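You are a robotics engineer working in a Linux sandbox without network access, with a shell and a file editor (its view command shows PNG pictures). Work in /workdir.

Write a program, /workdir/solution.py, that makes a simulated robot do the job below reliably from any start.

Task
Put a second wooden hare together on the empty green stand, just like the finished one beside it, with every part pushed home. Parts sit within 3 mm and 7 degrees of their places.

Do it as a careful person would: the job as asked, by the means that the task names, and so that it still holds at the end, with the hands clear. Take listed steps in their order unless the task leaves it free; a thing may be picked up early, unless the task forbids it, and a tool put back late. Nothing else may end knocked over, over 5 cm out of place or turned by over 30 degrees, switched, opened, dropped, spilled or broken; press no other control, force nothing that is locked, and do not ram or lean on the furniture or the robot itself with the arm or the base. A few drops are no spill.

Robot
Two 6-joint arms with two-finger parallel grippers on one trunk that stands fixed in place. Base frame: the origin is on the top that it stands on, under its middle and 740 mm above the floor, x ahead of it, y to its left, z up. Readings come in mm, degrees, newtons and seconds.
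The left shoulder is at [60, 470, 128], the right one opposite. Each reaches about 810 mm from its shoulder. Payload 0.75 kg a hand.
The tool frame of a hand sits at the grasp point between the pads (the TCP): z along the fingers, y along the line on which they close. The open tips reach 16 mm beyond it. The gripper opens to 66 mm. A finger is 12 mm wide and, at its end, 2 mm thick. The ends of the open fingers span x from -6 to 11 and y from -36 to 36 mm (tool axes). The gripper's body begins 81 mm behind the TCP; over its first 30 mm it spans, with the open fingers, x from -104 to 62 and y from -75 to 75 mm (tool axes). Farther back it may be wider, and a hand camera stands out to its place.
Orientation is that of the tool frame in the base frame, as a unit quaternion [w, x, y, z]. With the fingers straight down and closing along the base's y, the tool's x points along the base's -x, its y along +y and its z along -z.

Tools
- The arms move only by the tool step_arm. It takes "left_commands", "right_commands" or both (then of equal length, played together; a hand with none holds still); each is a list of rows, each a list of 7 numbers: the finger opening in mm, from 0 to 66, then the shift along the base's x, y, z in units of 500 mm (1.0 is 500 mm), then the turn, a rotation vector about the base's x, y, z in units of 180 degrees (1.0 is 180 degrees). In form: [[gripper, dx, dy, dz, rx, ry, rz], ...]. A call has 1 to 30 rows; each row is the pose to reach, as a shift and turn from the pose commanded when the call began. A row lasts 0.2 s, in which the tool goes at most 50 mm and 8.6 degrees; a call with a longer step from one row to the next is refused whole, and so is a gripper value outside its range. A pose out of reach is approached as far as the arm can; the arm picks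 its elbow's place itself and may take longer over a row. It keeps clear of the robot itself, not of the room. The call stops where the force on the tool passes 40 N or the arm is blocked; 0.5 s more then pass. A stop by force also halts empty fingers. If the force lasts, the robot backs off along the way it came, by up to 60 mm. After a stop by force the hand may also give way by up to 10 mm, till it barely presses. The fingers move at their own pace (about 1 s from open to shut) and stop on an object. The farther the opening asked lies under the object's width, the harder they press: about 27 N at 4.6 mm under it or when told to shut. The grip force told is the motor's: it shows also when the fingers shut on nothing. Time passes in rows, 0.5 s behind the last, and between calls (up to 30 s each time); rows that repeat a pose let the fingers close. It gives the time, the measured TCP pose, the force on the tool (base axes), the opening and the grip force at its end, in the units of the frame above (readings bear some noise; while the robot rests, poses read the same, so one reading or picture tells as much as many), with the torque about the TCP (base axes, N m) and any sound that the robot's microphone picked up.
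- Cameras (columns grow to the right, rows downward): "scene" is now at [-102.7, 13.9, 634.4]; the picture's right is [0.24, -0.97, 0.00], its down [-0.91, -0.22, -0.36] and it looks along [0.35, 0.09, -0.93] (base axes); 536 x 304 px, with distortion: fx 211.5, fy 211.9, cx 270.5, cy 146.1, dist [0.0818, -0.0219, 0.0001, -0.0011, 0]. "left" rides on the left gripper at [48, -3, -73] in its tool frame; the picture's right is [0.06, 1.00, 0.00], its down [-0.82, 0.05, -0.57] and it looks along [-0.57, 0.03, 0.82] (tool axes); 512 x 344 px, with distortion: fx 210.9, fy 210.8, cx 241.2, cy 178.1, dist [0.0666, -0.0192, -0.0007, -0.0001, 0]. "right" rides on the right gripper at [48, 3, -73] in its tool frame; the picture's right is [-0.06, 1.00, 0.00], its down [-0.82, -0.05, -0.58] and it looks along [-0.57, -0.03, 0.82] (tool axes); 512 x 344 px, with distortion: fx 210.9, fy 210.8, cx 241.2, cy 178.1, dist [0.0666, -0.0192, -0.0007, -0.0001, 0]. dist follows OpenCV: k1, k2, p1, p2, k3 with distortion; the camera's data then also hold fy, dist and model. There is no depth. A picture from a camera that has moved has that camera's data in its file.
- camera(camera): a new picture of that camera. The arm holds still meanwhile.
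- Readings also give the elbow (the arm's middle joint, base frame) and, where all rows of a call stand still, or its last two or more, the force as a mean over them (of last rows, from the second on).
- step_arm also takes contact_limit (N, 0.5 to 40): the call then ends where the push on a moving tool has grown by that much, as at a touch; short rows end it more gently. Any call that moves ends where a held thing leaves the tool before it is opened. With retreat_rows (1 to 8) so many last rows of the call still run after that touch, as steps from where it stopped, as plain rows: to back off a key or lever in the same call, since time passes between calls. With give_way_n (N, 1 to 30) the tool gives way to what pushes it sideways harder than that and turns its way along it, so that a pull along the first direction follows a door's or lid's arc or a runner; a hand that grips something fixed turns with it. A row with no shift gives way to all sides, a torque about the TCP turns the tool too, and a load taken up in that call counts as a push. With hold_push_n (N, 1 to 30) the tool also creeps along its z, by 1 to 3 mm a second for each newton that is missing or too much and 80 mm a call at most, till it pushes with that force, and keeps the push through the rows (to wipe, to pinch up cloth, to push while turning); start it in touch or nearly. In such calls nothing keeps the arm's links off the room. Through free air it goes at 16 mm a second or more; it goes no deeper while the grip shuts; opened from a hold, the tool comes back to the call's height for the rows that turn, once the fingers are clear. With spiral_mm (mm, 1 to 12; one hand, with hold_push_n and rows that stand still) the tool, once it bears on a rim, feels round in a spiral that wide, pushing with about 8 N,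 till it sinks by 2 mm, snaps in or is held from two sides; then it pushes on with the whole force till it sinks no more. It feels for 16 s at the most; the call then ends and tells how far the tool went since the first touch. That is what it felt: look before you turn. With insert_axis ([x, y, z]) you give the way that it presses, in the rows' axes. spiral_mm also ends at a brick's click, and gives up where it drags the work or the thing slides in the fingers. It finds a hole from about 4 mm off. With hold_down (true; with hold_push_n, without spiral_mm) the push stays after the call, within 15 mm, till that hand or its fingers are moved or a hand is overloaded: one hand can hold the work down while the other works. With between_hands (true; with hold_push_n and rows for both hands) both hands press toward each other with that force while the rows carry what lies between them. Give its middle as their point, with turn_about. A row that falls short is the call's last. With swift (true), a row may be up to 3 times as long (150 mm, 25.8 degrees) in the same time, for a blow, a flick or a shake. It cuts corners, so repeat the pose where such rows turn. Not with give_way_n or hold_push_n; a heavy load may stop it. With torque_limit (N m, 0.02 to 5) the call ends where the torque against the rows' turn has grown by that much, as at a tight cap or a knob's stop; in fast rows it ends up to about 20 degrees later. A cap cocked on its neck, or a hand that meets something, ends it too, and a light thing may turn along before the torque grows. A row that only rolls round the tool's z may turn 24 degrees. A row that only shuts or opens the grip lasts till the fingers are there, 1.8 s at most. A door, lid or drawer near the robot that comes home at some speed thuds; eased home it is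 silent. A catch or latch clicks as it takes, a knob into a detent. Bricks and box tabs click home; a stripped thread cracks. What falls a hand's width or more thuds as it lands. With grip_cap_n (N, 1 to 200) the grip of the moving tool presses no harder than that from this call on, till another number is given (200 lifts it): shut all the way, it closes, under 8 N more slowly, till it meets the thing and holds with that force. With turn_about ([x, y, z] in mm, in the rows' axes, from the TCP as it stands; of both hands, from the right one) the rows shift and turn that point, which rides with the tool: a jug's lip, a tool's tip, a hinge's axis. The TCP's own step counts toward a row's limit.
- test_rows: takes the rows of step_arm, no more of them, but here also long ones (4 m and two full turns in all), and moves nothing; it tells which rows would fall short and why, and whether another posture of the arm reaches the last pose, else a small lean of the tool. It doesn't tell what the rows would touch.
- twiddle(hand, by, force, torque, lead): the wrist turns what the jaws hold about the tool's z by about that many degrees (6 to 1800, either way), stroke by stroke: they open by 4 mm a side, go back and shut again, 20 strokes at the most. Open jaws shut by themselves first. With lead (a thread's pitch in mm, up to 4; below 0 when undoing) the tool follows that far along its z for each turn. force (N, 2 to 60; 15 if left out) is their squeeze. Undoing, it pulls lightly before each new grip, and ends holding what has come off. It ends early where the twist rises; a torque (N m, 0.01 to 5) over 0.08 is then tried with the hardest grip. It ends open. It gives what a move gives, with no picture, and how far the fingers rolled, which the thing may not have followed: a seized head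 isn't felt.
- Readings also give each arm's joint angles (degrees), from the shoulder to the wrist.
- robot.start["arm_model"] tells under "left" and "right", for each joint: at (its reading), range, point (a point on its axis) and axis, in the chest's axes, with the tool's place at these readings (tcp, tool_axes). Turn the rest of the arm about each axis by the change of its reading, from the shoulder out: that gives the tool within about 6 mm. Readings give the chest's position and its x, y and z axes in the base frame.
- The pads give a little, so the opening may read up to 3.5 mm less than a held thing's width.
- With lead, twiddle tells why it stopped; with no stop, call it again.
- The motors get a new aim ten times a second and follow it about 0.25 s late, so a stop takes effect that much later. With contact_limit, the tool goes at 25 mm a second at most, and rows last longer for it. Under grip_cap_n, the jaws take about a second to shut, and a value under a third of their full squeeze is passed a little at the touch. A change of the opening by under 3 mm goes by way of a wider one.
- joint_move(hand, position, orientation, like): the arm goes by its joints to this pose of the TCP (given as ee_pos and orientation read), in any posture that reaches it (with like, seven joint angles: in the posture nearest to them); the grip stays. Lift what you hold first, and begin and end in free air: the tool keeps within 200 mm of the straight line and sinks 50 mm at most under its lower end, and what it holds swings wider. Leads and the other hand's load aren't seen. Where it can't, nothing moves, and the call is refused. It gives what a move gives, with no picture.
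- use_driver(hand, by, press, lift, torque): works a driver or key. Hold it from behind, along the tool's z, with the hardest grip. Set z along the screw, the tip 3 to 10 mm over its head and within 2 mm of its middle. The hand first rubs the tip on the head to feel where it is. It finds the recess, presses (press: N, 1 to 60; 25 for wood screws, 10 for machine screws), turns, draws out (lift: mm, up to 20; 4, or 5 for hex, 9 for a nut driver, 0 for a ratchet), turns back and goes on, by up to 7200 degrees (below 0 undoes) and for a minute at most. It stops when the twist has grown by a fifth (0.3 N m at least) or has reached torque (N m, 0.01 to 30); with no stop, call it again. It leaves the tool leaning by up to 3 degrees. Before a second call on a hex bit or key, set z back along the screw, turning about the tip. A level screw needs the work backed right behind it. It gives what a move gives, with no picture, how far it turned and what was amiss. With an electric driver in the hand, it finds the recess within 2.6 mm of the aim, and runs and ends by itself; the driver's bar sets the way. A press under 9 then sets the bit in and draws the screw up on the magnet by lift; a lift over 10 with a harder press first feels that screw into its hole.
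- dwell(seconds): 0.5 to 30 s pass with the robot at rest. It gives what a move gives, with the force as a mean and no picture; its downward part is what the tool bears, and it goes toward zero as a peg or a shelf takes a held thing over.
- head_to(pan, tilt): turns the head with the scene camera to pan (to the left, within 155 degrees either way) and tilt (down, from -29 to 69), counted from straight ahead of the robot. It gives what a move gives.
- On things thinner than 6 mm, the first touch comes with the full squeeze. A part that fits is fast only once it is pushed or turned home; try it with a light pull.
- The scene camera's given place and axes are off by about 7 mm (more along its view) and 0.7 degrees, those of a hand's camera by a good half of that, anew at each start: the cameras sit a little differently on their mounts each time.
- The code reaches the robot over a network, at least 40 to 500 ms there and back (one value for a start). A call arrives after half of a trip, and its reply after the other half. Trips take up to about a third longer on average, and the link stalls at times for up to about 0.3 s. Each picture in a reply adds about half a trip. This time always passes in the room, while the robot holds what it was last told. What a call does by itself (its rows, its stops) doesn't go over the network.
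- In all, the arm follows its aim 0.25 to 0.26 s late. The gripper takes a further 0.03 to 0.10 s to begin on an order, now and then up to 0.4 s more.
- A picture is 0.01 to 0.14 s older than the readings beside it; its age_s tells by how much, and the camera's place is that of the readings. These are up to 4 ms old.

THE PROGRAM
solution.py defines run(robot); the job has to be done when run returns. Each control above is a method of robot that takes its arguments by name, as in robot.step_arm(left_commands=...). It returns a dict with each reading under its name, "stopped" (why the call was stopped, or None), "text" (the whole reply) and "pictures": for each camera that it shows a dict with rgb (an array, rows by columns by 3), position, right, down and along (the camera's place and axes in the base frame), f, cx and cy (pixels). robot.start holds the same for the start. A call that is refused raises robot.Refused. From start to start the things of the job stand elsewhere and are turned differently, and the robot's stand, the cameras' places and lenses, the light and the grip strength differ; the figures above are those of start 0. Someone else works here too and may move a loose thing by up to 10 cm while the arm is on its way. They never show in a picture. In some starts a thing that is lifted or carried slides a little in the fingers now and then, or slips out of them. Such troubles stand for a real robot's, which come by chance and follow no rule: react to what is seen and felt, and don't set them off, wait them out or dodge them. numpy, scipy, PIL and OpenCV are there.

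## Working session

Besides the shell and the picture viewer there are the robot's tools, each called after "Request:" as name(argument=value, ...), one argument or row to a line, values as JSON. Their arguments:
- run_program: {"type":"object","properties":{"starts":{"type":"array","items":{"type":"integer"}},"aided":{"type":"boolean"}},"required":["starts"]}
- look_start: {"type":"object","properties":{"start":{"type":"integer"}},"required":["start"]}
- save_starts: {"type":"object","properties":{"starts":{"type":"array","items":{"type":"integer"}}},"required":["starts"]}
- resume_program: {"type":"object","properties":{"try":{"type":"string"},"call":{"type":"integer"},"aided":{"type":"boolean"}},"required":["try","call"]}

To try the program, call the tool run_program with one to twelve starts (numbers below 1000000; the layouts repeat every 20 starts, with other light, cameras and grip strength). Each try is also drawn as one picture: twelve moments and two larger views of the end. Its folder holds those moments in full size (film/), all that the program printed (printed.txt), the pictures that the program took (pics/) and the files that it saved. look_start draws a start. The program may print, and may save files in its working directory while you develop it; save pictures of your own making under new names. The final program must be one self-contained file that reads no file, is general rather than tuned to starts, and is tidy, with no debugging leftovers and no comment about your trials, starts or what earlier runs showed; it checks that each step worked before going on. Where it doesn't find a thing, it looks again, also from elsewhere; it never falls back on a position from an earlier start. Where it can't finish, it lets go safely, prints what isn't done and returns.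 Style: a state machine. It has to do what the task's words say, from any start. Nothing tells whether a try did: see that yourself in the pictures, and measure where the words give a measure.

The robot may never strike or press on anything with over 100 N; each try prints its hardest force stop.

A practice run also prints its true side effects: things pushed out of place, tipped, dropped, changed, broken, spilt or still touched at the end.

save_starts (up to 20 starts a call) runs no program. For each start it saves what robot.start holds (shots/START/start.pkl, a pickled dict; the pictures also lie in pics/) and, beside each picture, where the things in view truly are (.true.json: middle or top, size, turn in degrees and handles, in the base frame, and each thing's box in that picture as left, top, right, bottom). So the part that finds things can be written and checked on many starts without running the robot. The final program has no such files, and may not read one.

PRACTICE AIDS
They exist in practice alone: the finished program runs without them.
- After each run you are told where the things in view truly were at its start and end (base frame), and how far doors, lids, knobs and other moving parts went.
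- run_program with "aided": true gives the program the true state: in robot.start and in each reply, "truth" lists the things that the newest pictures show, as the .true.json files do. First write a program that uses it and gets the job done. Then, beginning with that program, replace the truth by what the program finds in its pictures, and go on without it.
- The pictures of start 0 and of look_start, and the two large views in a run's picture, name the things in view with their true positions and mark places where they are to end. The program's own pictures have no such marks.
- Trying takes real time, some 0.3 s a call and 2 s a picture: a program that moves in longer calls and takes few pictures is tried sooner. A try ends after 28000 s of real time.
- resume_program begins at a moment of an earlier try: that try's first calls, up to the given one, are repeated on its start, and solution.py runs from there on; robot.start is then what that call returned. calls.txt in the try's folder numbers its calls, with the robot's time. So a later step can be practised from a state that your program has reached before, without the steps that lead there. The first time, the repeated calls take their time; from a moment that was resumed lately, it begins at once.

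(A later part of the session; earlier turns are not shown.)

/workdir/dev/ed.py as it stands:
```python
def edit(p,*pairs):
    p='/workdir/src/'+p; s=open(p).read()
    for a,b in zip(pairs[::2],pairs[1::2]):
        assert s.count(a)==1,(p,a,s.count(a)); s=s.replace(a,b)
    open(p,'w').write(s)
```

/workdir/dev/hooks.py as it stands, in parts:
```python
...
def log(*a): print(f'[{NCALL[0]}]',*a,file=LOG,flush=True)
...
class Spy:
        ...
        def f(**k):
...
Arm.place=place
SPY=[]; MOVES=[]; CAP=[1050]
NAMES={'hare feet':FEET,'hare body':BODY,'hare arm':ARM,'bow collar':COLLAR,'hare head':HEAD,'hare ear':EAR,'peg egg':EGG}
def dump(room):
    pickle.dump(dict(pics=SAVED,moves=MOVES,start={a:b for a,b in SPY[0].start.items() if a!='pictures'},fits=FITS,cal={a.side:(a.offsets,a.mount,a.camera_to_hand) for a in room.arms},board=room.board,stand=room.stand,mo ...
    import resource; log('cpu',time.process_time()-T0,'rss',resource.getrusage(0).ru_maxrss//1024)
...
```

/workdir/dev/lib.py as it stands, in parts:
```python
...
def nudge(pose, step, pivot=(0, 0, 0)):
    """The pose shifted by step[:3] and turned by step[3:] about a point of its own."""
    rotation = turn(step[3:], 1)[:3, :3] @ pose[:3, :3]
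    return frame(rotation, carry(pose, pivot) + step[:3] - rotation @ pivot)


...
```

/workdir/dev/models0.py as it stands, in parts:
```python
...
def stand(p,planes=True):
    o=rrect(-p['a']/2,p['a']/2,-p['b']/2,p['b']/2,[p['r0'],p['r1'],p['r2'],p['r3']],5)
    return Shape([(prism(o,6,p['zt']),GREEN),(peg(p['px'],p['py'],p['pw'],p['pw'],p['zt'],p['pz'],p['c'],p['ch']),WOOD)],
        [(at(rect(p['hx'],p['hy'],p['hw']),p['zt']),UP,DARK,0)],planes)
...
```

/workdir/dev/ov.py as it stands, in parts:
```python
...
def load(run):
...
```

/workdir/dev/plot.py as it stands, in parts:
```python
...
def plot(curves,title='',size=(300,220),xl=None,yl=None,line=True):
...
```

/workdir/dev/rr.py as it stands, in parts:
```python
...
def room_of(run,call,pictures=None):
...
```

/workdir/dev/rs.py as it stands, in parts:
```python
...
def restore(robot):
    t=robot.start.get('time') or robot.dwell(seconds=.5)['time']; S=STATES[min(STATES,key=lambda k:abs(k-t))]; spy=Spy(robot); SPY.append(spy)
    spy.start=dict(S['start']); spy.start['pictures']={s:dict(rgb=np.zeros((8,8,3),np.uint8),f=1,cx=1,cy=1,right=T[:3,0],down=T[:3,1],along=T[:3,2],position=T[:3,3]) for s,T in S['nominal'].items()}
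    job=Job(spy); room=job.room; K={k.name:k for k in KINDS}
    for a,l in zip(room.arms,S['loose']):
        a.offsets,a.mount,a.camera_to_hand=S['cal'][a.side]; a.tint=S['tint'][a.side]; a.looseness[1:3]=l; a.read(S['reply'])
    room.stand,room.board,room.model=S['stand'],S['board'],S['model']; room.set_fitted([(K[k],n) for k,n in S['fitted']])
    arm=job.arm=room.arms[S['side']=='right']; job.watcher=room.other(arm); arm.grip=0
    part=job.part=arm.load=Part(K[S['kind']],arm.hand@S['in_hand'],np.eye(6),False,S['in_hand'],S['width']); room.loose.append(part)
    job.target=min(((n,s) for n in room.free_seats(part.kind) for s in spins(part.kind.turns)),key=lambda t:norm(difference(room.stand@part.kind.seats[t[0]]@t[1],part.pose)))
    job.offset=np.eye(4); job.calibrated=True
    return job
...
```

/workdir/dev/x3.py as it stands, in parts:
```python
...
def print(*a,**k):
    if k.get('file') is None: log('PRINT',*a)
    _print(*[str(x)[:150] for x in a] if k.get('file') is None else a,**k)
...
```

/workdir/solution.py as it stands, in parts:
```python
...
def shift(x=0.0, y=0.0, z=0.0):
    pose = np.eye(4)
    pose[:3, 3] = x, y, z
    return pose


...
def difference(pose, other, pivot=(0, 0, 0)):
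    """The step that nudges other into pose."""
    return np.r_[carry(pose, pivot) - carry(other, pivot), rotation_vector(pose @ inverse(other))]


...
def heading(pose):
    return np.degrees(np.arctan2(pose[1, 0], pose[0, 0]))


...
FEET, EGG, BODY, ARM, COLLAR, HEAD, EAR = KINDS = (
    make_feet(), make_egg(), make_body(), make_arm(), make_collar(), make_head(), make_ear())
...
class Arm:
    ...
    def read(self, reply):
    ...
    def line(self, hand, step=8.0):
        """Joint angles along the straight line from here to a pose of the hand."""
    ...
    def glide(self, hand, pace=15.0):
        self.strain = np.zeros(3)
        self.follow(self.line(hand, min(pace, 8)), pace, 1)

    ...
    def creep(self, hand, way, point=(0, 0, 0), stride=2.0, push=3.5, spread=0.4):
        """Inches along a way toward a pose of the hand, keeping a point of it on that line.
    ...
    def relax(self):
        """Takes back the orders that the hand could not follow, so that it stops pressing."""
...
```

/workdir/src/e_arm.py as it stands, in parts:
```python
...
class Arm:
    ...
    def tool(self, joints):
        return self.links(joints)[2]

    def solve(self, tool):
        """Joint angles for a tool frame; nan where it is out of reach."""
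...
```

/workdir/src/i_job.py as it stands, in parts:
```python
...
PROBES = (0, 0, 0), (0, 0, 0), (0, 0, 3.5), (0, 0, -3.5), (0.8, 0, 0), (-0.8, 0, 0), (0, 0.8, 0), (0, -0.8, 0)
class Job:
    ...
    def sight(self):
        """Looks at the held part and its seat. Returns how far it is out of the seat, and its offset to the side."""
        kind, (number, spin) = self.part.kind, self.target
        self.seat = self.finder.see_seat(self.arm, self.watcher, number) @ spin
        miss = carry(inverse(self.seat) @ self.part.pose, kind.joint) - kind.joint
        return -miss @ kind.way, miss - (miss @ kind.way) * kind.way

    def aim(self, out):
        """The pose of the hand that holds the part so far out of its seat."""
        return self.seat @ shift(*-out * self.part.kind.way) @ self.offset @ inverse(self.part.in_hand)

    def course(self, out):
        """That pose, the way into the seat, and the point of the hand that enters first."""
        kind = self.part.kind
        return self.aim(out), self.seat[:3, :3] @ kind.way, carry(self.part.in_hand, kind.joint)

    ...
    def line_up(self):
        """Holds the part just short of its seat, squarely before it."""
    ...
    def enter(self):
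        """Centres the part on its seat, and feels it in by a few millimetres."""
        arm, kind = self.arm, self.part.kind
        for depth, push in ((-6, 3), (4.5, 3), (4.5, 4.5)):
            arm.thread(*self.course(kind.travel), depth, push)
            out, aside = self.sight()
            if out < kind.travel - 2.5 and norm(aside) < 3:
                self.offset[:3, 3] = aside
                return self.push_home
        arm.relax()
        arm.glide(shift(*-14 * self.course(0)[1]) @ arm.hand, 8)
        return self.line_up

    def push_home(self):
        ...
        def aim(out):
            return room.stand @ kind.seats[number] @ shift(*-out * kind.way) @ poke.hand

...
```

```bash
cd /workdir/dev; export OMP_NUM_THREADS=1; cat > e8.py <<'EOF'
from ed import edit
edit('i_job.py','''                return self.push_home
        arm.relax()
''','''                return self.push_home
            if kind is ARM and depth > 0 and out > kind.travel - 1.2:
                break
        arm.relax()
''')
EOF
python e8.py; cat > x7.py <<'EOF'
def run(robot):
    job=restore(robot); arm,kind=job.arm,job.part.kind; rng=np.random.default_rng(1); res=[]
    try:
        job.sight(); stats={}
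        for trial in range(4):
          for var in ((2,.4),(1.3,.22),(2,.2),(3,.22)):
            job.offset=shift(rng.normal(0,1.5),0,rng.normal(0,1.5)); arm.glide(job.aim(kind.travel+34),8); arm.glide(job.aim(kind.travel+26),8)
            job.offset=np.eye(4); hand,way,point=job.course(kind.travel+7); f=arm.follow; line=[]
            def g(path,*a,**k):
                f(path,*a,**k); d=difference(arm.hand,hand,point); line.append(np.r_[d[:3]@way,d[0],d[2],d[3:]])
            arm.follow=g
            try: arm.creep(hand,way,point,stride=var[0],spread=var[1])
            finally: del arm.follow
            log(var,' '.join(f'{-l[0]:.0f}:{l[1]:.1f},{l[2]:.1f}' for l in line)); stats.setdefault(var,[]).extend(line[2:])
        for var,l in stats.items(): l=np.array(l); log('STAT',var,len(l),'mean',l[:,1:].mean(0),'rms',np.sqrt((l[:,1:]**2).mean(0)))
        for trial in range(8):
            job.probes=iter(PROBES); n=NCALL[0]; job.setbacks=[0]
            s=job.line_up()
            if s!=job.enter: print('no line up'); break
            s=job.enter(); ok=s==job.push_home
            res.append(f"{'Y' if ok else 'n'}{NCALL[0]-n}")
            if ok:
                arm.relax(); out,_=job.sight(); way=job.course(0)[1]
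                arm.creep(shift(*-(kind.travel+7-out)*way)@arm.hand,-way,stride=4,push=9)
            job.offset=shift(rng.normal(0,2),0,rng.normal(0,2)); arm.glide(job.aim(kind.travel+20),8); job.sight()
        print(res,job.room.stand[:2,3],heading(job.room.stand))
    except Exception: log(traceback.format_exc()); print('EXC',traceback.format_exc()[-300:])
    finally:
        for d in SAVED: d['tint']=job.room.arms[d['side']=='right'].tint
        dump(job.room)
EOF
sed -i 's/CAP=\[1050\]/CAP=[1300]/' hooks.py
python rs.py 026_start32:320 026_start27:460; python build.py hooks.py x3.py state.py x7.py; python -c "import ast;ast.parse(open('../solution.py').read())"; sed -n 318,323p ../runs/026_start32/calls.txt | cut -c1-150;  sed -n 458,463p ../runs/026_start27/calls.txt | cut -c1-150
```

```text
026_start32:320 607.8 (('feet', 0), ('egg', 0), ('body', 0)) arm right
026_start27:460 979.4 (('feet', 0), ('egg', 0), ('body', 0), ('arm', 0)) arm right
318 607.8 s step_arm
319 607.8 s camera
320 607.9 s camera
321 609.9 s step_arm
322 610.0 s camera
323 610.1 s camera
458 979.4 s step_arm
459 979.6 s camera
460 980.0 s camera
461 982.1 s step_arm
462 982.4 s camera
463 982.7 s camera
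```

Request:
resume_program(
  try="026_start32",
  call=320,
  aided=true,
)

```text
start 32: the program ran to its end; ended at 608 s after 2 calls; force stops 0; side effects: wh arm is still touched; picture: runs/027_start32/film.png
truly, at the start (base frame, mm): hare feet middle [347.0, -73.0, 5.0], turned 158.0 degrees; hare body middle [33.0, -202.0, 28.0], turned -82.0 degrees; hare arm middle [189.0, -245.0, 26.0], turned 66.0 degrees; hare arm middle [268.0, 153.0, 26.0], turned -130.0 degrees; bow collar middle [256.0, -154.0, 10.0], turned -133.0 degrees; hare head middle [123.0, -76.0, 23.0], turned 12.0 degrees; hare ear middle [150.0, 178.0, 39.0], turned 90.0 degrees; hare ear middle [150.0, 230.0, 39.0], turned 90.0 degrees; peg egg middle [275.0, 10.0, 28.0], turned 43.0 degrees; hare stand middle [190.0, 70.0, 27.0], turned 90.0 degrees; project board middle [195.0, 70.0, 10.0], turned 90.0 degrees; finished wooden hare middle [190.0, 332.0, 98.0], turned 90.0 degrees
truly, at the end (base frame, mm): hare feet middle [195.0, 75.0, 27.0], turned 89.0 degrees; hare body middle [175.0, 76.0, 73.0], turned 89.0 degrees; hare arm middle [179.0, 20.0, 57.0], turned -89.0 degrees; hare arm middle [268.0, 153.0, 26.0], turned -130.0 degrees; bow collar middle [256.0, -154.0, 10.0], turned -133.0 degrees; hare head middle [173.0, -69.0, 23.0], turned 16.0 degrees; hare ear middle [150.0, 178.0, 39.0], turned 90.0 degrees; hare ear middle [150.0, 230.0, 39.0], turned 90.0 degrees; peg egg middle [209.0, 115.0, 33.0], turned 1.0 degrees; hare stand middle [189.0, 76.0, 27.0], turned 90.0 degrees; project board middle [195.0, 70.0, 10.0], turned 90.0 degrees; finished wooden hare middle [190.0, 332.0, 98.0], turned 90.0 degrees
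EXC ne 1065, in shapes
    held = [(self.load.kind.shape, hand @ self.load.in_hand)] if self.load else []
                                   ~~~~~^~~~~~~~
```

Request:
resume_program(
  try="026_start27",
  call=460,
  aided=true,
)

```text
start 27: the program ran to its end; ended at 981 s after 2 calls; force stops 0; side effects: wh arm is still touched; picture: runs/028_start27/film.png
truly, at the start (base frame, mm): hare feet middle [383.0, -24.0, 5.0], turned 52.0 degrees; hare body middle [73.0, -244.0, 42.0], turned 46.0 degrees; hare arm middle [170.0, -179.0, 26.0], turned 76.0 degrees; hare arm middle [213.0, -114.0, 26.0], turned 95.0 degrees; bow collar middle [262.0, -306.0, 10.0], turned 9.0 degrees; hare head middle [290.0, -146.0, 23.0], turned 106.0 degrees; hare ear middle [200.0, 128.0, 39.0], turned 90.0 degrees; hare ear middle [200.0, 180.0, 39.0], turned 90.0 degrees; peg egg middle [82.0, -16.0, 22.0], turned 156.0 degrees; hare stand middle [240.0, 20.0, 27.0], turned 90.0 degrees; project board middle [245.0, 20.0, 10.0], turned 90.0 degrees; finished wooden hare middle [240.0, 282.0, 98.0], turned 90.0 degrees
truly, at the end (base frame, mm): hare feet middle [247.0, 19.0, 27.0], turned 90.0 degrees; hare body middle [228.0, 19.0, 73.0], turned 92.0 degrees; hare arm middle [230.0, -38.0, 53.0], turned -88.0 degrees; hare arm middle [231.0, 39.0, 62.0], turned 92.0 degrees; bow collar middle [262.0, -306.0, 10.0], turned 9.0 degrees; hare head middle [290.0, -146.0, 23.0], turned 106.0 degrees; hare ear middle [200.0, 128.0, 39.0], turned 90.0 degrees; hare ear middle [200.0, 180.0, 39.0], turned 90.0 degrees; peg egg middle [261.0, 59.0, 33.0], turned 0.0 degrees; hare stand middle [242.0, 19.0, 27.0], turned 91.0 degrees; project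 board middle [245.0, 20.0, 10.0], turned 90.0 degrees; finished wooden hare middle [240.0, 282.0, 98.0], turned 90.0 degrees
EXC ne 1065, in shapes
    held = [(self.load.kind.shape, hand @ self.load.in_hand)] if self.load else []
                                   ~~~~~^~~~~~~~
```

```bash
cd /workdir/dev; export OMP_NUM_THREADS=1; sed -i "s/np.eye(6),False,S\['in_hand'\],S\['width'\])/np.eye(6),in_hand=S['in_hand'],width=S['width'])/" rs.py; grep -n "Part(" fake.py rr.py pl1.py sim.py | cut -c1-200; python rs.py 026_start32:320 026_start27:460; python build.py hooks.py x3.py state.py x7.py
```

```text
rr.py:17:            p=Part(BYNAME[f['name']],f['pose'],np.eye(6))
sim.py:19:        if t['name'] in NAMES: room.loose.append(Part(NAMES[t["name"]],truth_pose(t),np.eye(6)))
026_start32:320 607.8 (('feet', 0), ('egg', 0), ('body', 0)) arm right
026_start27:460 979.4 (('feet', 0), ('egg', 0), ('body', 0), ('arm', 0)) arm right
```

Request:
resume_program(
  try="026_start32",
  call=320,
  aided=true,
)

```text
start 32: the program ran to its end; ended at 902 s after 381 calls; force stops 0; side effects: wh arm is still touched; picture: runs/029_start32/film.png
truly, at the start (base frame, mm): hare feet middle [347.0, -73.0, 5.0], turned 158.0 degrees; hare body middle [33.0, -202.0, 28.0], turned -82.0 degrees; hare arm middle [189.0, -245.0, 26.0], turned 66.0 degrees; hare arm middle [268.0, 153.0, 26.0], turned -130.0 degrees; bow collar middle [256.0, -154.0, 10.0], turned -133.0 degrees; hare head middle [123.0, -76.0, 23.0], turned 12.0 degrees; hare ear middle [150.0, 178.0, 39.0], turned 90.0 degrees; hare ear middle [150.0, 230.0, 39.0], turned 90.0 degrees; peg egg middle [275.0, 10.0, 28.0], turned 43.0 degrees; hare stand middle [190.0, 70.0, 27.0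], turned 90.0 degrees; project board middle [195.0, 70.0, 10.0], turned 90.0 degrees; finished wooden hare middle [190.0, 332.0, 98.0], turned 90.0 degrees
truly, at the end (base frame, mm): hare feet middle [196.0, 92.0, 27.0], turned 86.0 degrees; hare body middle [177.0, 93.0, 73.0], turned 87.0 degrees; hare arm middle [177.0, 41.0, 63.0], turned -92.0 degrees; hare arm middle [268.0, 153.0, 26.0], turned -130.0 degrees; bow collar middle [256.0, -154.0, 10.0], turned -133.0 degrees; hare head middle [173.0, -69.0, 23.0], turned 16.0 degrees; hare ear middle [150.0, 178.0, 39.0], turned 90.0 degrees; hare ear middle [150.0, 230.0, 39.0], turned 90.0 degrees; peg egg middle [213.0, 131.0, 33.0], turned -3.0 degrees; project board middle [195.0, 70.0, 10.0], turned 90.0 degrees; hare stand middle [190.0, 93.0, 27.0], turned 87.0 degrees; finished wooden hare middle [190.0, 332.0, 98.0], turned 90.0 degrees
['n26', 'n18', 'n18', 'Y18', 'Y17', 'Y22', 'Y17', 'Y17'] [193.22  94.08] -3.669479025081859
```

Request:
resume_program(
  try="026_start27",
  call=460,
  aided=true,
)

```text
start 27: the program ran to its end; ended at 1349 s after 385 calls; force stops 0; side effects: wh arm is still touched; picture: runs/030_start27/film.png
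truly, at the start (base frame, mm): hare feet middle [383.0, -24.0, 5.0], turned 52.0 degrees; hare body middle [73.0, -244.0, 42.0], turned 46.0 degrees; hare arm middle [170.0, -179.0, 26.0], turned 76.0 degrees; hare arm middle [213.0, -114.0, 26.0], turned 95.0 degrees; bow collar middle [262.0, -306.0, 10.0], turned 9.0 degrees; hare head middle [290.0, -146.0, 23.0], turned 106.0 degrees; hare ear middle [200.0, 128.0, 39.0], turned 90.0 degrees; hare ear middle [200.0, 180.0, 39.0], turned 90.0 degrees; peg egg middle [82.0, -16.0, 22.0], turned 156.0 degrees; hare stand middle [240.0, 20.0, 27.0], turned 90.0 degrees; project board middle [245.0, 20.0, 10.0], turned 90.0 degrees; finished wooden hare middle [240.0, 282.0, 98.0], turned 90.0 degrees
truly, at the end (base frame, mm): hare feet middle [248.0, 41.0, 27.0], turned 86.0 degrees; hare body middle [229.0, 43.0, 73.0], turned 88.0 degrees; hare arm middle [231.0, -10.0, 64.0], turned -93.0 degrees; hare arm middle [234.0, 65.0, 62.0], turned 89.0 degrees; bow collar middle [262.0, -306.0, 10.0], turned 9.0 degrees; hare head middle [290.0, -146.0, 23.0], turned 106.0 degrees; hare ear middle [200.0, 128.0, 39.0], turned 90.0 degrees; hare ear middle [200.0, 180.0, 39.0], turned 90.0 degrees; peg egg middle [264.0, 81.0, 33.0], turned -4.0 degrees; project board middle [245.0, 20.0, 10.0], turned 90.0 degrees; hare stand middle [243.0, 42.0, 27.0], turned 88.0 degrees; finished wooden hare middle [240.0, 282.0, 98.0], turned 90.0 degrees
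['Y20', 'n17', 'Y16', 'Y19', 'Y22', 'n17', 'n18', 'n18'] [243.41  41.3 ] -3.2107381114993303
```

```bash
cd /workdir/runs; for r in 029_start32 030_start27; do echo $r; grep -E "STAT|\] \(" $r/log.txt | cut -c1-200; done
```

```text
029_start32
[14] (2, 0.4) 18:-0.7,0.2 17:-1.8,0.1 15:-0.3,-1.4 10:1.9,2.2 10:-2.1,-0.4 8:-1.7,-0.8 6:0.4,0.5 3:0.3,0.9 3:-2.2,-1.3 0:-1.5,-1.4
[24] (1.3, 0.22) 18:-0.2,-0.2 15:-0.5,1.6 13:-0.1,1.1 12:0.2,2.0 11:0.8,0.2 10:-2.5,0.0 12:-0.1,-2.8 12:0.1,-2.8
[36] (2, 0.2) 16:0.5,2.4 14:-1.1,-0.3 13:-0.2,-0.7 10:0.4,0.4 11:-1.4,-0.6 9:-1.6,-0.5 7:0.3,-0.6 4:-0.4,1.4 4:-0.1,-0.5 1:0.1,0.5
[45] (3, 0.22) 14:-1.1,3.4 12:-0.6,-1.1 9:0.8,-0.1 7:-0.7,-1.8 3:0.2,1.1 1:0.0,0.2 -0:-0.3,0.9
[57] (2, 0.4) 17:-1.5,0.5 14:-0.5,0.4 13:-0.0,0.1 10:-1.6,0.5 8:0.5,0.3 8:2.6,-1.7 6:1.5,-1.4 3:-0.4,1.0 1:-0.3,0.5 -1:-0.3,-0.7
[66] (1.3, 0.22) 15:-0.0,1.0 15:-0.0,0.1 14:-0.3,-0.7 12:-0.3,0.5 11:-0.2,1.2 12:-0.7,-2.0 12:-0.8,-1.9
[77] (2, 0.2) 15:-0.9,1.6 14:-0.6,-0.4 10:0.6,1.4 12:-0.4,-1.0 8:-0.6,-1.4 5:-0.2,0.4 3:-0.3,-0.9 3:0.1,-0.3 -1:-1.7,1.9
[86] (3, 0.22) 15:-0.3,1.7 11:-0.7,1.4 11:-0.3,-3.2 6:0.4,-1.9 2:0.5,0.7 2:-0.5,-1.5 0:-1.3,-1.2
[98] (2, 0.4) 17:-0.9,-0.1 16:-1.1,-0.3 14:-1.2,0.9 12:0.6,-0.3 9:0.3,0.6 7:0.4,0.3 4:-1.8,-0.2 1:3.0,1.6 1:-2.3,-0.5 0:-1.5,-0.4
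[109] (1.3, 0.22) 19:-1.0,-0.0 18:-0.6,0.2 15:-0.4,2.4 15:-0.3,0.1 15:-0.2,0.2 13:0.5,0.3 12:0.1,1.2 14:-0.7,-2.9 13:-0.6,-2.8
[121] (2, 0.2) 16:-0.6,0.7 13:-1.5,1.8 12:-0.7,-0.2 10:1.2,0.4 9:-1.5,-1.3 7:-0.5,0.3 5:0.1,0.1 3:0.7,-0.3 2:0.8,0.4 0:1.0,-1.2
[130] (3, 0.22) 16:0.6,-0.3 14:-0.4,0.4 11:-0.1,0.3 10:-0.3,-0.3 4:1.4,2.0 2:-0.9,-1.3 -1:-0.8,-0.6
[142] (2, 0.4) 18:0.1,-0.6 14:-2.0,1.1 11:2.2,3.9 12:-2.2,-3.3 10:-2.0,-3.5 8:-3.1,-4.2 6:1.0,-0.2 2:-0.1,1.3 1:0.7,-0.0 -1:1.2,0.8
[151] (1.3, 0.22) 19:0.0,-0.8 17:-1.7,1.2 13:1.4,3.1 13:1.2,0.2 11:0.5,0.2 12:-0.6,-2.3 12:-0.4,-2.2
[163] (2, 0.2) 16:-0.4,1.2 14:-0.3,1.3 11:-0.6,-0.3 11:-0.3,-1.7 8:-0.4,-0.2 7:0.4,-0.4 4:-0.2,0.3 3:-0.4,-1.2 1:0.4,0.2 -1:1.6,1.3
[173] (3, 0.22) 17:-0.2,-0.3 15:0.1,0.0 9:0.8,1.8 8:-2.3,-1.3 5:-1.4,-1.8 1:0.8,0.9 2:-0.1,-0.8 -1:0.8,0.9
[173] STAT (2, 0.4) 32 mean [-0.25 -0.19  0.26  0.31  0.22] rms [1.57 1.6  0.59 0.53 0.45]
[173] STAT (1.3, 0.22) 23 mean [-0.16 -0.33  0.85  0.43  0.37] rms [0.78 1.79 1.17 0.53 0.42]
[173] STAT (2, 0.2) 31 mean [-0.13 -0.14  1.1   0.08  0.11] rms [0.8  0.87 1.33 0.4  0.35]
[173] STAT (3, 0.22) 21 mean [-0.16 -0.34  0.77  0.47  0.43] rms [0.89 1.39 1.02 0.6  0.55]
030_start27
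[15] (2, 0.4) 16:1.4,2.8 14:0.7,1.1 13:-0.8,-0.3 12:-1.3,-2.0 10:-1.2,-2.9 9:0.0,-1.5 7:1.4,1.7 3:0.3,1.5 1:0.9,0.8 1:-2.8,-1.8 0:-0.7,-0.6
[28] (1.3, 0.22) 19:0.3,-0.1 16:0.5,1.1 14:1.1,1.5 13:0.7,0.5 12:0.1,0.1 11:-0.3,-0.1 11:-0.0,-0.1 10:-0.0,-0.3 10:0.1,-0.7 7:0.9,1.4 9:-2.3,-2.6
[36] (2, 0.2) 14:0.6,2.5 13:0.1,-0.2 10:-0.6,-0.2 9:1.7,0.8 6:1.9,0.7 8:-1.4,-2.8
[45] (3, 0.22) 18:0.9,0.8 14:0.1,1.7 12:0.2,-2.3 9:0.3,-1.9 7:0.1,-1.5 4:1.0,1.3 -0:-0.1,1.9
[56] (2, 0.4) 17:-0.9,0.5 16:-1.0,-0.4 13:0.6,1.2 11:2.4,0.7 9:-0.5,1.2 8:-0.4,-2.3 4:1.2,1.5 3:-0.1,-0.3 -0:-2.0,0.3
[76] (1.3, 0.22) 17:0.4,0.6 15:0.4,-0.5 14:0.7,0.5 14:1.2,0.3 12:0.2,-0.3 11:0.7,0.8 9:-0.7,1.6 10:-1.0,-2.2 10:-0.8,-2.0 9:-1.4,-1.1 9:-1.3,-1.5 7:-1.7,-0.6 6:0.9,0.7 4:0.3,1.8 4:0.7,-0.1 4:0.6,-0.7 
[89] (2, 0.2) 18:0.2,0.4 15:1.6,1.5 13:1.0,1.7 12:-0.1,-1.2 10:-1.0,-0.5 10:0.1,-1.4 8:0.2,-1.9 5:-1.1,0.1 3:1.2,0.2 2:-0.1,-0.2 -1:0.3,-0.1
[98] (3, 0.22) 16:0.7,0.5 12:-0.1,1.0 10:0.5,-1.0 7:0.2,-0.2 5:-0.2,-0.6 2:-1.0,-0.0 -0:-0.3,0.2
[110] (2, 0.4) 16:1.0,-0.3 13:0.9,2.6 12:0.5,-0.6 10:-0.3,-0.9 8:0.4,0.7 8:-2.1,-1.5 5:-1.8,-0.8 1:3.1,1.6 1:-0.2,-0.3 -0:-0.4,0.8
[118] (1.3, 0.22) 17:0.5,0.4 16:-0.1,1.0 14:-1.3,0.2 12:1.8,1.8 10:0.2,1.9 12:-0.7,-3.9
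[129] (2, 0.2) 17:1.1,0.9 15:0.3,0.8 12:0.3,0.7 10:-1.9,-0.2 9:1.0,-1.1 6:0.8,1.0 4:1.2,0.1 3:-0.1,-0.1 -0:0.5,0.9
[137] (3, 0.22) 14:0.4,1.0 12:-1.5,-1.2 9:-0.9,-0.7 6:-0.8,-0.7 4:2.6,0.8 -0:1.1,2.3
[149] (2, 0.4) 17:-0.0,-1.1 15:0.2,0.9 13:0.9,1.2 10:-0.2,1.5 9:0.1,-0.4 7:0.5,-1.1 6:-0.3,0.1 4:-1.1,0.5 2:-0.0,-0.2 0:2.0,0.0
[167] (1.3, 0.22) 16:0.8,0.7 14:1.9,2.2 13:0.0,0.1 12:0.5,0.2 11:0.2,-0.0 10:-0.3,-0.0 8:-0.2,1.1 10:-0.0,-3.1 9:-0.7,-3.6 8:-1.3,-2.6 7:-0.8,-1.4 7:-0.9,-1.1 7:-1.0,-0.5 6:-1.1,0.0 6:-1.2,0.2 6:-1.2,
[179] (2, 0.2) 15:1.6,2.1 14:-0.5,-1.0 12:-1.0,0.9 12:-0.3,-0.1 9:-0.1,0.4 7:1.1,0.3 5:-0.5,-0.6 3:0.6,0.0 2:-1.2,-0.7 -0:0.9,0.1
[188] (3, 0.22) 17:-1.7,0.2 13:-0.5,0.3 9:1.2,0.0 7:1.7,0.7 3:1.3,2.3 2:-0.5,-1.5 -2:0.3,-0.3
[188] STAT (2, 0.4) 32 mean [-0.06 -0.06  0.51  0.07  0.08] rms [1.27 1.23 0.64 0.48 0.34]
[188] STAT (1.3, 0.22) 43 mean [-0.22 -0.38  0.61  0.04 -0.33] rms [0.93 1.49 0.99 0.66 0.53]
[188] STAT (2, 0.2) 28 mean [ 0.13 -0.12  1.02 -0.14 -0.12] rms [0.97 0.94 1.19 0.51 0.37]
[188] STAT (3, 0.22) 19 mean [ 0.35 -0.07  0.69  0.06 -0.07] rms [0.98 1.32 0.94 0.6  0.37]
```

```bash
cd /workdir/runs; for r in 029_start32 030_start27; do echo $r; sed -n '/STAT/,$p' $r/log.txt | grep -E "thread|sight|== line" | sed 's/  */ /g; s/123456/A/g' | cut -c1-170 | awk '/== line/{print ""; skip=0; next} /sight/{ if (prev~/thread/) print; prev=$0; next} {print; prev=$0}'; done
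```

```text
029_start32

[187] thread -6 3456:13.3/0.7/F-5 3456:12.0/1.1/F-6 35:10.2/1.1/F-4 13456:9.4/1.0/F-4 3456:7.3/2.3/F-5 346:7.0/1.7/F-4 456:7.1/1.7/F-4 3456:6.7/1.9/F-4 456:6.8/1.9/F-4 45
[189] sight out 17.92 aside [1.53 0. 2.23] turn [-3.89 0.91 -1.43]
[195] thread 4.5 23456:5.5/3.3/F4 2346:3.6/2.6/F3 346:1.0/0.2/F4 23456:-0.9/0.8/F4 234:-2.9/0.5/F5 2356:-4.6/1.0/F6 strain 1.7
[197] sight out 10.93 aside [-0.2 0. 0.09] turn [ 0.19 0.8 -1.67]

[208] thread -6 12456:10.4/0.7/F4 236:8.5/1.4/F5 456:6.6/0.7/F4 strain 0.0
[210] sight out 18.42 aside [0.29 0. 0.15] turn [-0.73 -0.19 -0.09]
[217] thread 4.5 23456:6.0/1.3/F6 2346:3.7/1.4/F4 456:-0.5/2.1/F3 2356:-0.2/2.0/F5 2346:-2.0/2.3/F7 36:-3.7/1.0/F6 456:-5.7/1.1/F4 strain 0.1
[219] sight out 11.10 aside [-0.36 0. 0.12] turn [-0.95 0.1 0.33]

[229] thread -6 1456:9.9/1.3/F3 2456:8.7/0.6/F4 245:5.8/2.1/F4 strain 0.0
[231] sight out 17.95 aside [-0.52 0. 1.85] turn [-0.99 0.18 -0.79]
[238] thread 4.5 2356:6.0/2.7/F6 2346:3.6/2.5/F5 346:2.8/1.4/F4 2346:0.4/0.6/F4 2346:-1.4/0.1/F6 2346:-3.6/0.7/F7 46:-4.1/0.1/F6 strain 0.5
[240] sight out 10.88 aside [-0.73 0. -0.07] turn [-0.31 0.64 -0.11]

[252] thread -6 1456:10.4/0.7/F3 2456:7.8/2.4/F2 23456:7.1/0.9/F4 56:6.8/1.1/F5 56:6.6/0.9/F4 strain 2.5
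[254] sight out 18.87 aside [-0.19 0. -1.04] turn [ 0.32 0.42 -0.06]
[260] thread 4.5 456:4.2/1.4/F3 235:4.2/0.9/F5 2346:1.6/1.2/F5 5:-1.2/0.9/F3 2346:-2.2/1.3/F4 2456:-5.1/1.3/F3 strain 2.9
[262] sight out 6.58 aside [-0.63 0. 0.44] turn [-1.86 -0.02 -0.45]

[278] thread -6 2456:11.7/0.2/F4 2456:8.8/0.9/F4 12456:7.1/0.2/F5 456:6.3/0.1/F5 strain 0.0
[280] sight out 18.33 aside [-0.29 0. -0.44] turn [-0.68 0.6 -0.54]
[286] thread 4.5 235:5.4/1.2/F5 2346:3.2/1.0/F5 23456:0.9/0.8/F5 2346:-0.9/0.2/F4 2346:-1.2/0.1/F6 2346:-4.9/0.9/F4 strain 0.6
[288] sight out 7.72 aside [-0.52 0. 0.17] turn [-0.29 -0.18 -0.27]

[306] thread -6 456:12.0/1.0/F4 2346:9.7/1.7/F4 23456:8.8/1.5/F5 2346:6.8/1.4/F5 456:5.6/1.8/F4 strain 0.1
[308] sight out 17.46 aside [-1.76 0. 0.15] turn [-0.23 0.26 0.01]
[314] thread 4.5 2456:2.3/1.0/F3 23456:2.1/1.3/F5 235:0.1/2.1/F5 346:-0.5/1.8/F2 235:-2.5/0.8/F5 1456:-5.4/0.6/F4 strain 0.4
[316] sight out 10.44 aside [-0.45 0. 0.09] turn [-0.03 -0.46 0.62]
[318] thread 4.5 1456:-3.1/0.8/F4 2456:-5.3/0.7/F3 strain 0.4
[320] sight out 6.86 aside [-0.68 0. 0.14] turn [-1.04 -0.89 -0.52]

[336] thread -6 2456:11.7/1.1/F4 23456:10.5/1.3/F5 456:8.5/0.5/F4 23:6.4/0.2/F4 strain 0.0
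[338] sight out 18.37 aside [-0.26 0. -0.7 ] turn [-0.44 0.03 0.64]
[344] thread 4.5 1456:3.6/0.9/F4 2356:2.8/0.6/F5 2346:0.4/1.1/F4 2346:-1.5/0.4/F5 236:-3.0/0.1/F5 245:-7.0/2.6/F2 strain 0.0
[346] sight out 8.13 aside [-0.75 0. 0.32] turn [-3.17 -0.3 -2.32]

[364] thread -6 456:13.5/0.2/F-0 2456:11.9/1.5/F-1 245:10.3/1.6/F1 2456:9.6/2.6/F1 2456:7.7/2.8/F1 456:4.0/0.4/F-0 strain 0.1
[366] sight out 15.88 aside [ 0.23 0. -0.24] turn [-2.84 -0.26 -0.4 ]
[370] thread 4.5 23456:1.2/3.3/F4 2346:-1.1/1.1/F5 2346:-3.3/0.8/F6 1456:-6.4/1.7/F2 strain 0.1
[372] sight out 6.94 aside [-0.88 0. 0.32] turn [-2.52 0.32 -0.39]
030_start27

[199] thread -6 1456:14.7/0.6/F-5 3456:12.9/1.4/F-4 1456:12.7/1.0/F-4 1456:10.1/1.5/F-3 3456:9.9/1.3/F-4 1456:8.8/0.3/F-5 1456:8.5/0.4/F-4 3456:5.1/1.9/F-4 strain 1.7
[201] sight out 16.47 aside [0.58 0. 1.5 ] turn [-1.67 3.81 -3.4 ]
[206] thread 4.5 A:2.6/1.7/F4 23456:-0.1/0.6/F4 2346:-1.9/0.5/F4 2346:-3.0/0.4/F5 2346:-5.0/0.1/F3 strain 2.0
[208] sight out 7.81 aside [0.3 0. 0.02] turn [-0.62 -0.31 1.46]

[224] thread -6 23456:9.5/1.4/F3 236:9.0/0.9/F4 2346:6.7/0.7/F3 strain 0.5
[226] sight out 18.46 aside [ 0.1 0. -1.08] turn [ 0.57 0.38 -0.2 ]
[232] thread 4.5 456:3.3/2.2/F0 2456:0.4/1.3/F2 23456:-0.0/1.7/F3 2346:-0.9/1.8/F4 2346:-2.6/2.2/F5 456:-5.2/1.2/F5 strain 0.8
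[234] sight out 11.75 aside [ 0.55 0. -1.84] turn [-1.17 -0.51 1.05]

[243] thread -6 2456:7.3/2.7/F2 2456:5.6/1.9/F1 strain 0.0
[245] sight out 18.22 aside [-1.33 0. 0.63] turn [-0.41 0.26 -0.51]
[252] thread 4.5 2456:5.0/2.0/F2 34:4.0/1.9/F3 2456:2.0/2.8/F2 1346:1.4/2.5/F4 2456:-0.7/2.0/F4 2356:-2.2/1.2/F3 236:-5.6/0.7/F4 strain 0.1
[254] sight out 7.04 aside [0.28 0. 0.25] turn [ 0.63 -0.96 1.18]

[271] thread -6 2345:12.5/0.3/F3 2346:10.3/1.1/F3 23:7.8/0.3/F4 1456:6.3/1.2/F3 strain 0.0
[273] sight out 17.99 aside [-1.01 0. 0.04] turn [-0.44 0.49 -1.57]
[278] thread 4.5 23456:4.7/1.0/F4 23456:2.0/0.6/F4 2456:-0.5/0.8/F3 2456:-2.8/1.0/F5 2456:-4.8/1.4/F5 strain 0.0
[280] sight out 10.59 aside [-0.04 0. 0.24] turn [ 0.01 -0.13 -0.97]
[281] thread 4.5 2456:-3.8/0.7/F3 strain 0.0
[283] sight out 7.89 aside [0.49 0. 0.02] turn [ 0.19 -0.12 1.14]

[298] thread -6 23456:13.0/0.7/F4 2346:9.9/1.1/F2 236:8.3/1.6/F4 456:5.9/0.8/F3 strain 0.0
[300] sight out 17.68 aside [-0.5 0. 0.28] turn [-0.02 0.07 0.1 ]
[306] thread 4.5 2456:1.5/3.5/F0 2356:2.3/3.6/F4 2346:0.5/2.2/F4 1346:-0.4/1.9/F4 2346:-3.2/1.0/F5 456:-5.8/1.1/F2 strain 0.2
[308] sight out 10.01 aside [-0.24 0. 0.88] turn [-0.92 -0.12 0.42]
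[311] thread 4.5 1456:-3.6/0.8/F2 23456:-3.6/0.5/F4 235:-4.1/0.6/F4 strain 1.5
[313] sight out 7.63 aside [-0.23 0. 0.59] turn [ 0.68 -0.61 0.25]

[330] thread -6 2356:10.6/0.2/F5 2346:9.2/1.3/F3 2346:6.8/0.9/F4 46:5.2/0.8/F2 strain 0.0
[332] sight out 17.02 aside [0.71 0. 0.35] turn [ 0.16 -1.04 -0.15]
[337] thread 4.5 1456:2.9/0.1/F3 2456:0.7/1.1/F2 2346:-0.2/1.1/F4 2456:-2.7/0.6/F4 23456:-3.9/2.3/F4 strain 0.1
[339] sight out 11.72 aside [ 1.17 0. -1.86] turn [-0.61 -0.34 1.69]

[350] thread -6 23456:12.3/0.9/F4 456:9.7/0.9/F3 234:7.8/0.5/F4 2456:4.9/0.5/F3 strain 0.0
[352] sight out 16.01 aside [-0.08 0. 0.75] turn [-0.13 0.37 -0.59]
[358] thread 4.5 2456:1.6/1.7/F2 2356:1.3/3.7/F4 2346:-1.0/3.2/F4 346:-1.7/1.3/F6 2346:-3.2/0.7/F5 456:-5.5/0.2/F5 strain 0.2
[360] sight out 11.55 aside [ 0.83 0. -2.07] turn [-1.5 -1.42 0.95]

[371] thread -6 2456:9.5/1.2/F3 2456:8.3/0.4/F3 2346:7.0/0.9/F4 56:5.8/0.6/F5 strain 0.0
[373] sight out 17.47 aside [-0.36 0. 0.61] turn [-0.38 0.42 0.48]
[379] thread 4.5 2456:2.0/2.1/F1 23456:1.8/3.8/F4 2346:-0.8/3.3/F4 13456:-1.0/2.7/F4 2346:-2.7/2.1/F5 46:-5.5/0.8/F5 strain 0.3
[381] sight out 11.34 aside [-0.97 0. -0.78] turn [-1.18 -2.09 2.48]
```

```bash
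cd /workdir/dev; cat lag5.py | head -40; cat plot.py | head -30
```

```text
from rr import *
import re
def series(run):
    D,room=room_of(run,0); out=[]
    loose=[[float(v) for v in m.split(',')] for m in re.findall(r'array\(\[(.*?)\]\)',re.search(r' loose (\[array.*)',open(f'/workdir/runs/{run}/log.txt').read())[1])]
    for a,l in zip(room.arms,loose):
        side=a.side; a.looseness[1:3]=l; a.read(a.robot.start); rows=[]; cmd=a.tool(a.joints); qc=a.joints
        for n,k,r in D['moves']:
            if side+'_commands' not in k: continue
            row=np.array(k[side+'_commands']); q0=a.joints; F0=a.force; a.read(r)
            cm=[nudge(cmd,np.r_[w[1:4]*500,w[4:]*180]) for w in row]; qs=np.array([qc]+[a.solve(c) for c in cm]); cmd=cm[-1]; qc=qs[-1]
            d=np.diff(qs,axis=0); last=np.array([next((np.sign(v) for v in d[::-1,j] if abs(v)>.03),0) for j in range(6)])
            if r['stopped'] or np.isnan(qc).any() or np.abs(qc-a.joints).max()>4: cmd=a.tool(a.joints); qc=a.joints
            rows.append(dict(n=n,dc=qs[-1]-qs[0]+a.sag(a.joints)-a.sag(q0),dq=a.joints-q0,last=last,rows=len(row),free=max(abs(a.force[2]),abs(F0[2]))<3.3 and not r['stopped'],play=a.play(a.joints),q=a.joints,e=qc-a.joints+a.sag(a.joints),grip=row[0,0]))
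        out.append(rows)
    return out
if __name__=='__main__':
    S=[s for n in (21,23,25,26,28,30,36,38) for s in series(f'020_start{n}')]
    pickle.dump(S,open('lag5.pkl','wb'))
import numpy as np,cv2
COL=[(0,0,220),(0,150,0),(220,0,0),(0,160,220),(200,0,200),(150,150,0),(0,0,0),(120,120,255)]
def plot(curves,title='',size=(300,220),xl=None,yl=None,line=True):
    W,H=size; im=np.full((H,W,3),255,np.uint8); X=np.concatenate([c[0] for c in curves]); Y=np.concatenate([c[1] for c in curves])
    x0,x1=xl or (X.min(),X.max()); y0,y1=yl or (Y.min(),Y.max())
    f=lambda x,y:(int(30+(x-x0)/(x1-x0+1e-9)*(W-40)),int(H-18-(y-y0)/(y1-y0+1e-9)*(H-36)))
    for y in np.linspace(y0,y1,5): cv2.line(im,f(x0,y),f(x1,y),(220,220,220)); cv2.putText(im,f'{y:.2g}',(0,f(x0,y)[1]+3),0,.33,(0,0,0))
    for x in np.linspace(x0,x1,5): cv2.line(im,f(x,y0),f(x,y1),(220,220,220)); cv2.putText(im,f'{x:.3g}',(f(x,y0)[0]-10,H-4),0,.33,(0,0,0))
    for k,(x,y) in enumerate(curves):
        P=[f(a,b) for a,b in zip(x,y)]
        for p in P: cv2.circle(im,p,2 if line else 1,COL[k%8],-1)
        if line: cv2.polylines(im,[np.array(P)],False,COL[k%8],1,cv2.LINE_AA)
    cv2.putText(im,title,(35,12),0,.45,(0,0,0)); return im
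```

```bash
cd /workdir/dev; export OMP_NUM_THREADS=1; cat > hz1.py <<'EOF'
from rr import *
from plot import plot
def series(base,call,run,side):
    D,room=room_of(base,0); a=room.arms[side=='right']; a.read(a.robot.start); cmd=a.tool(a.joints); out=[]
    M=[m for m in D['moves'] if m[0]<=call]+[(n+1000,k,r) for n,k,r in load(run)['moves']]
    for n,k,r in M:
        if side+'_commands' not in k: continue
        row=np.array(k[side+'_commands']); a.read(r); cmd=nudge(cmd,np.r_[row[-1,1:4]*500,row[-1,4:]*180]); qc=a.solve(cmd)
        if n>1000: out.append(np.r_[n-1000,qc,a.joints,len(row),r['time']])
    return np.array(out),a
if __name__=='__main__':
    S=[series('026_start32',320,'029_start32','right')[0],series('026_start27',460,'030_start27','right')[0]]
    pickle.dump(S,open('hz1.pkl','wb'))
    s=S[0][:75]; ims=[]
    for j in range(6):
        off=np.median(s[:,1+j]-s[:,7+j]); ims.append(plot([(s[:,0],s[:,1+j]-off),(s[:,0],s[:,7+j])],f'q{j+1} off {off:.2f} (red cmd, green actual)',(750,300)))
    cv2.imwrite('/workdir/v/a.png',np.vstack([np.hstack(ims[k:k+2]) for k in (0,2,4)]))
EOF
python hz1.py
```

```text
(no output)
```

View /workdir/v/a.png

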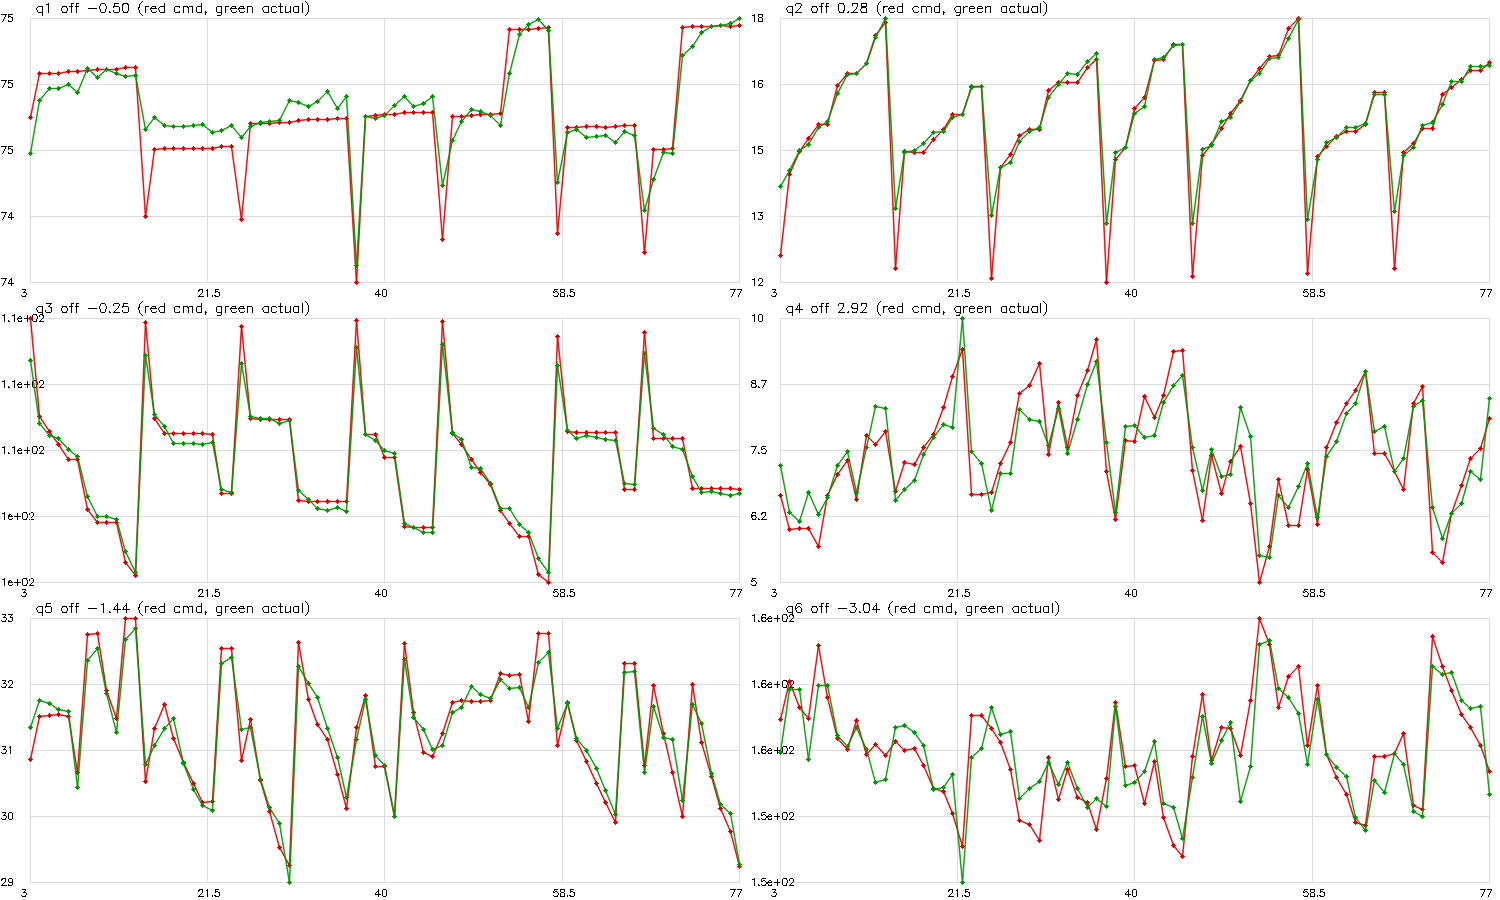

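```bash
cd /workdir/dev; export OMP_NUM_THREADS=1; cat > hz2.py <<'EOF'
from rr import *
S=pickle.load(open('hz1.pkl','rb'))
for s in S:
    s=s[s[:,0]<190]; c,q=s[:,1:7],s[:,7:13]; print('mean q',q.mean(0),'off',np.median(c-q,0))
    one=s[1:,13]==1; dc,dq=np.diff(c,axis=0),np.diff(q,axis=0)
    # direction state
    st=np.zeros_like(c); 
    for i in range(1,len(c)): st[i]=np.where(np.abs(dc[i-1])>.1,np.sign(dc[i-1]),st[i-1])
    ds=np.diff(st,axis=0)
    for j in range(6):
        A=np.c_[dc,ds[:,j]][one]; b=(dq-dc)[one,j]; w=np.linalg.lstsq(A,b,rcond=None)[0]; r=b-A@w
        print(j+1,'coef',w,'sd',round(b.std(),2),'->',round(r.std(),2),'lag1',round(np.corrcoef(r[1:],r[:-1])[0,1],2))
D=load('029_start32'); print(D['moves'][5][2])
EOF
python hz2.py
```

```text
mean q [ 74.83  15.71 104.72   7.5   31.12 156.08] off [-0.56  0.26 -0.17  2.98 -1.5  -3.12]
1 coef [-0.17 -0.02 -0.03  0.    0.   -0.02  0.  ] sd 0.07 -> 0.06 lag1 -0.15
2 coef [ 0.06 -0.29 -0.21  0.11 -0.06  0.09  0.  ] sd 0.11 -> 0.1 lag1 -0.32
3 coef [-0.15  0.49  0.37 -0.19  0.19 -0.12  0.  ] sd 0.23 -> 0.15 lag1 -0.27
4 coef [ 0.67 -0.2  -0.07  0.04  0.12 -0.   -0.21] sd 0.55 -> 0.41 lag1 -0.32
5 coef [ 0.12  0.12  0.16  0.25  0.14  0.22 -0.28] sd 0.38 -> 0.28 lag1 -0.24
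6 coef [-0.67  0.03 -0.02  0.14 -0.15  0.17 -0.17] sd 0.57 -> 0.46 lag1 -0.27
mean q [ 62.77  10.45 113.29  23.51  30.73 132.85] off [-0.37  0.35 -0.52  2.63 -0.83 -2.74]
1 coef [ 0.07 -0.07 -0.05  0.08  0.04  0.02  0.  ] sd 0.11 -> 0.09 lag1 -0.18
2 coef [-0.1  -0.14 -0.13  0.02 -0.07  0.04  0.  ] sd 0.11 -> 0.1 lag1 -0.11
3 coef [ 0.09  0.2   0.17 -0.15  0.17 -0.11  0.  ] sd 0.23 -> 0.15 lag1 -0.24
4 coef [-0.05 -0.42 -0.39  0.07 -0.05  0.   -0.38] sd 0.67 -> 0.4 lag1 -0.31
5 coef [-0.12  0.07  0.08  0.05 -0.04  0.1  -0.18] sd 0.36 -> 0.28 lag1 -0.3
6 coef [-0.38  0.31  0.21  0.38 -0.02  0.44 -0.28] sd 0.66 -> 0.48 lag1 -0.27
{'stopped': None, 'time': 614.6, 'left_ee_pos': [102.3, 86.8, 136.0], 'left_orientation': [0.476, 0.145, 0.864, -0.074], 'left_force': [-0.9, -0.3, 1.8], 'left_moment': [0.02, -0.01, 0.1], 'left_gripper_width': 65.7, 'left_gripper_force': 0.1, 'left_joint angles': [109.7, 8.8, 0.0, 116.3, -61.9, 73.0, 120.4], 'left_elbow': [25.0, 370.9, 415.2], 'right_ee_pos': [177.4, 10.2, 76.1], 'right_orientation': [-0.148, 0.668, 0.699, 0.209], 'right_force': [-0.7, -1.8, 1.4], 'right_moment': [-0.09, 0.01, 0.03], 'right_gripper_width': 16.3, 'right_gripper_force': 33.3, 'right_joint angles': [75.0, 15.4, 0.0, 104.9, 6.4, 30.4, 157.6], 'right_elbow': [96.0, -337.0, 401.2], "right joints allow a turn about the tool's z of": [20.0, -330.0], 'chest position': [-0.2, 0.0, 128.1], 'chest axes': [[1.0, 0.0, 0.0], [0.0, 1.0, 0.0], [0.0, 0.0, 1.0]], 'head pan, tilt': [0.0, 68.0]}
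```

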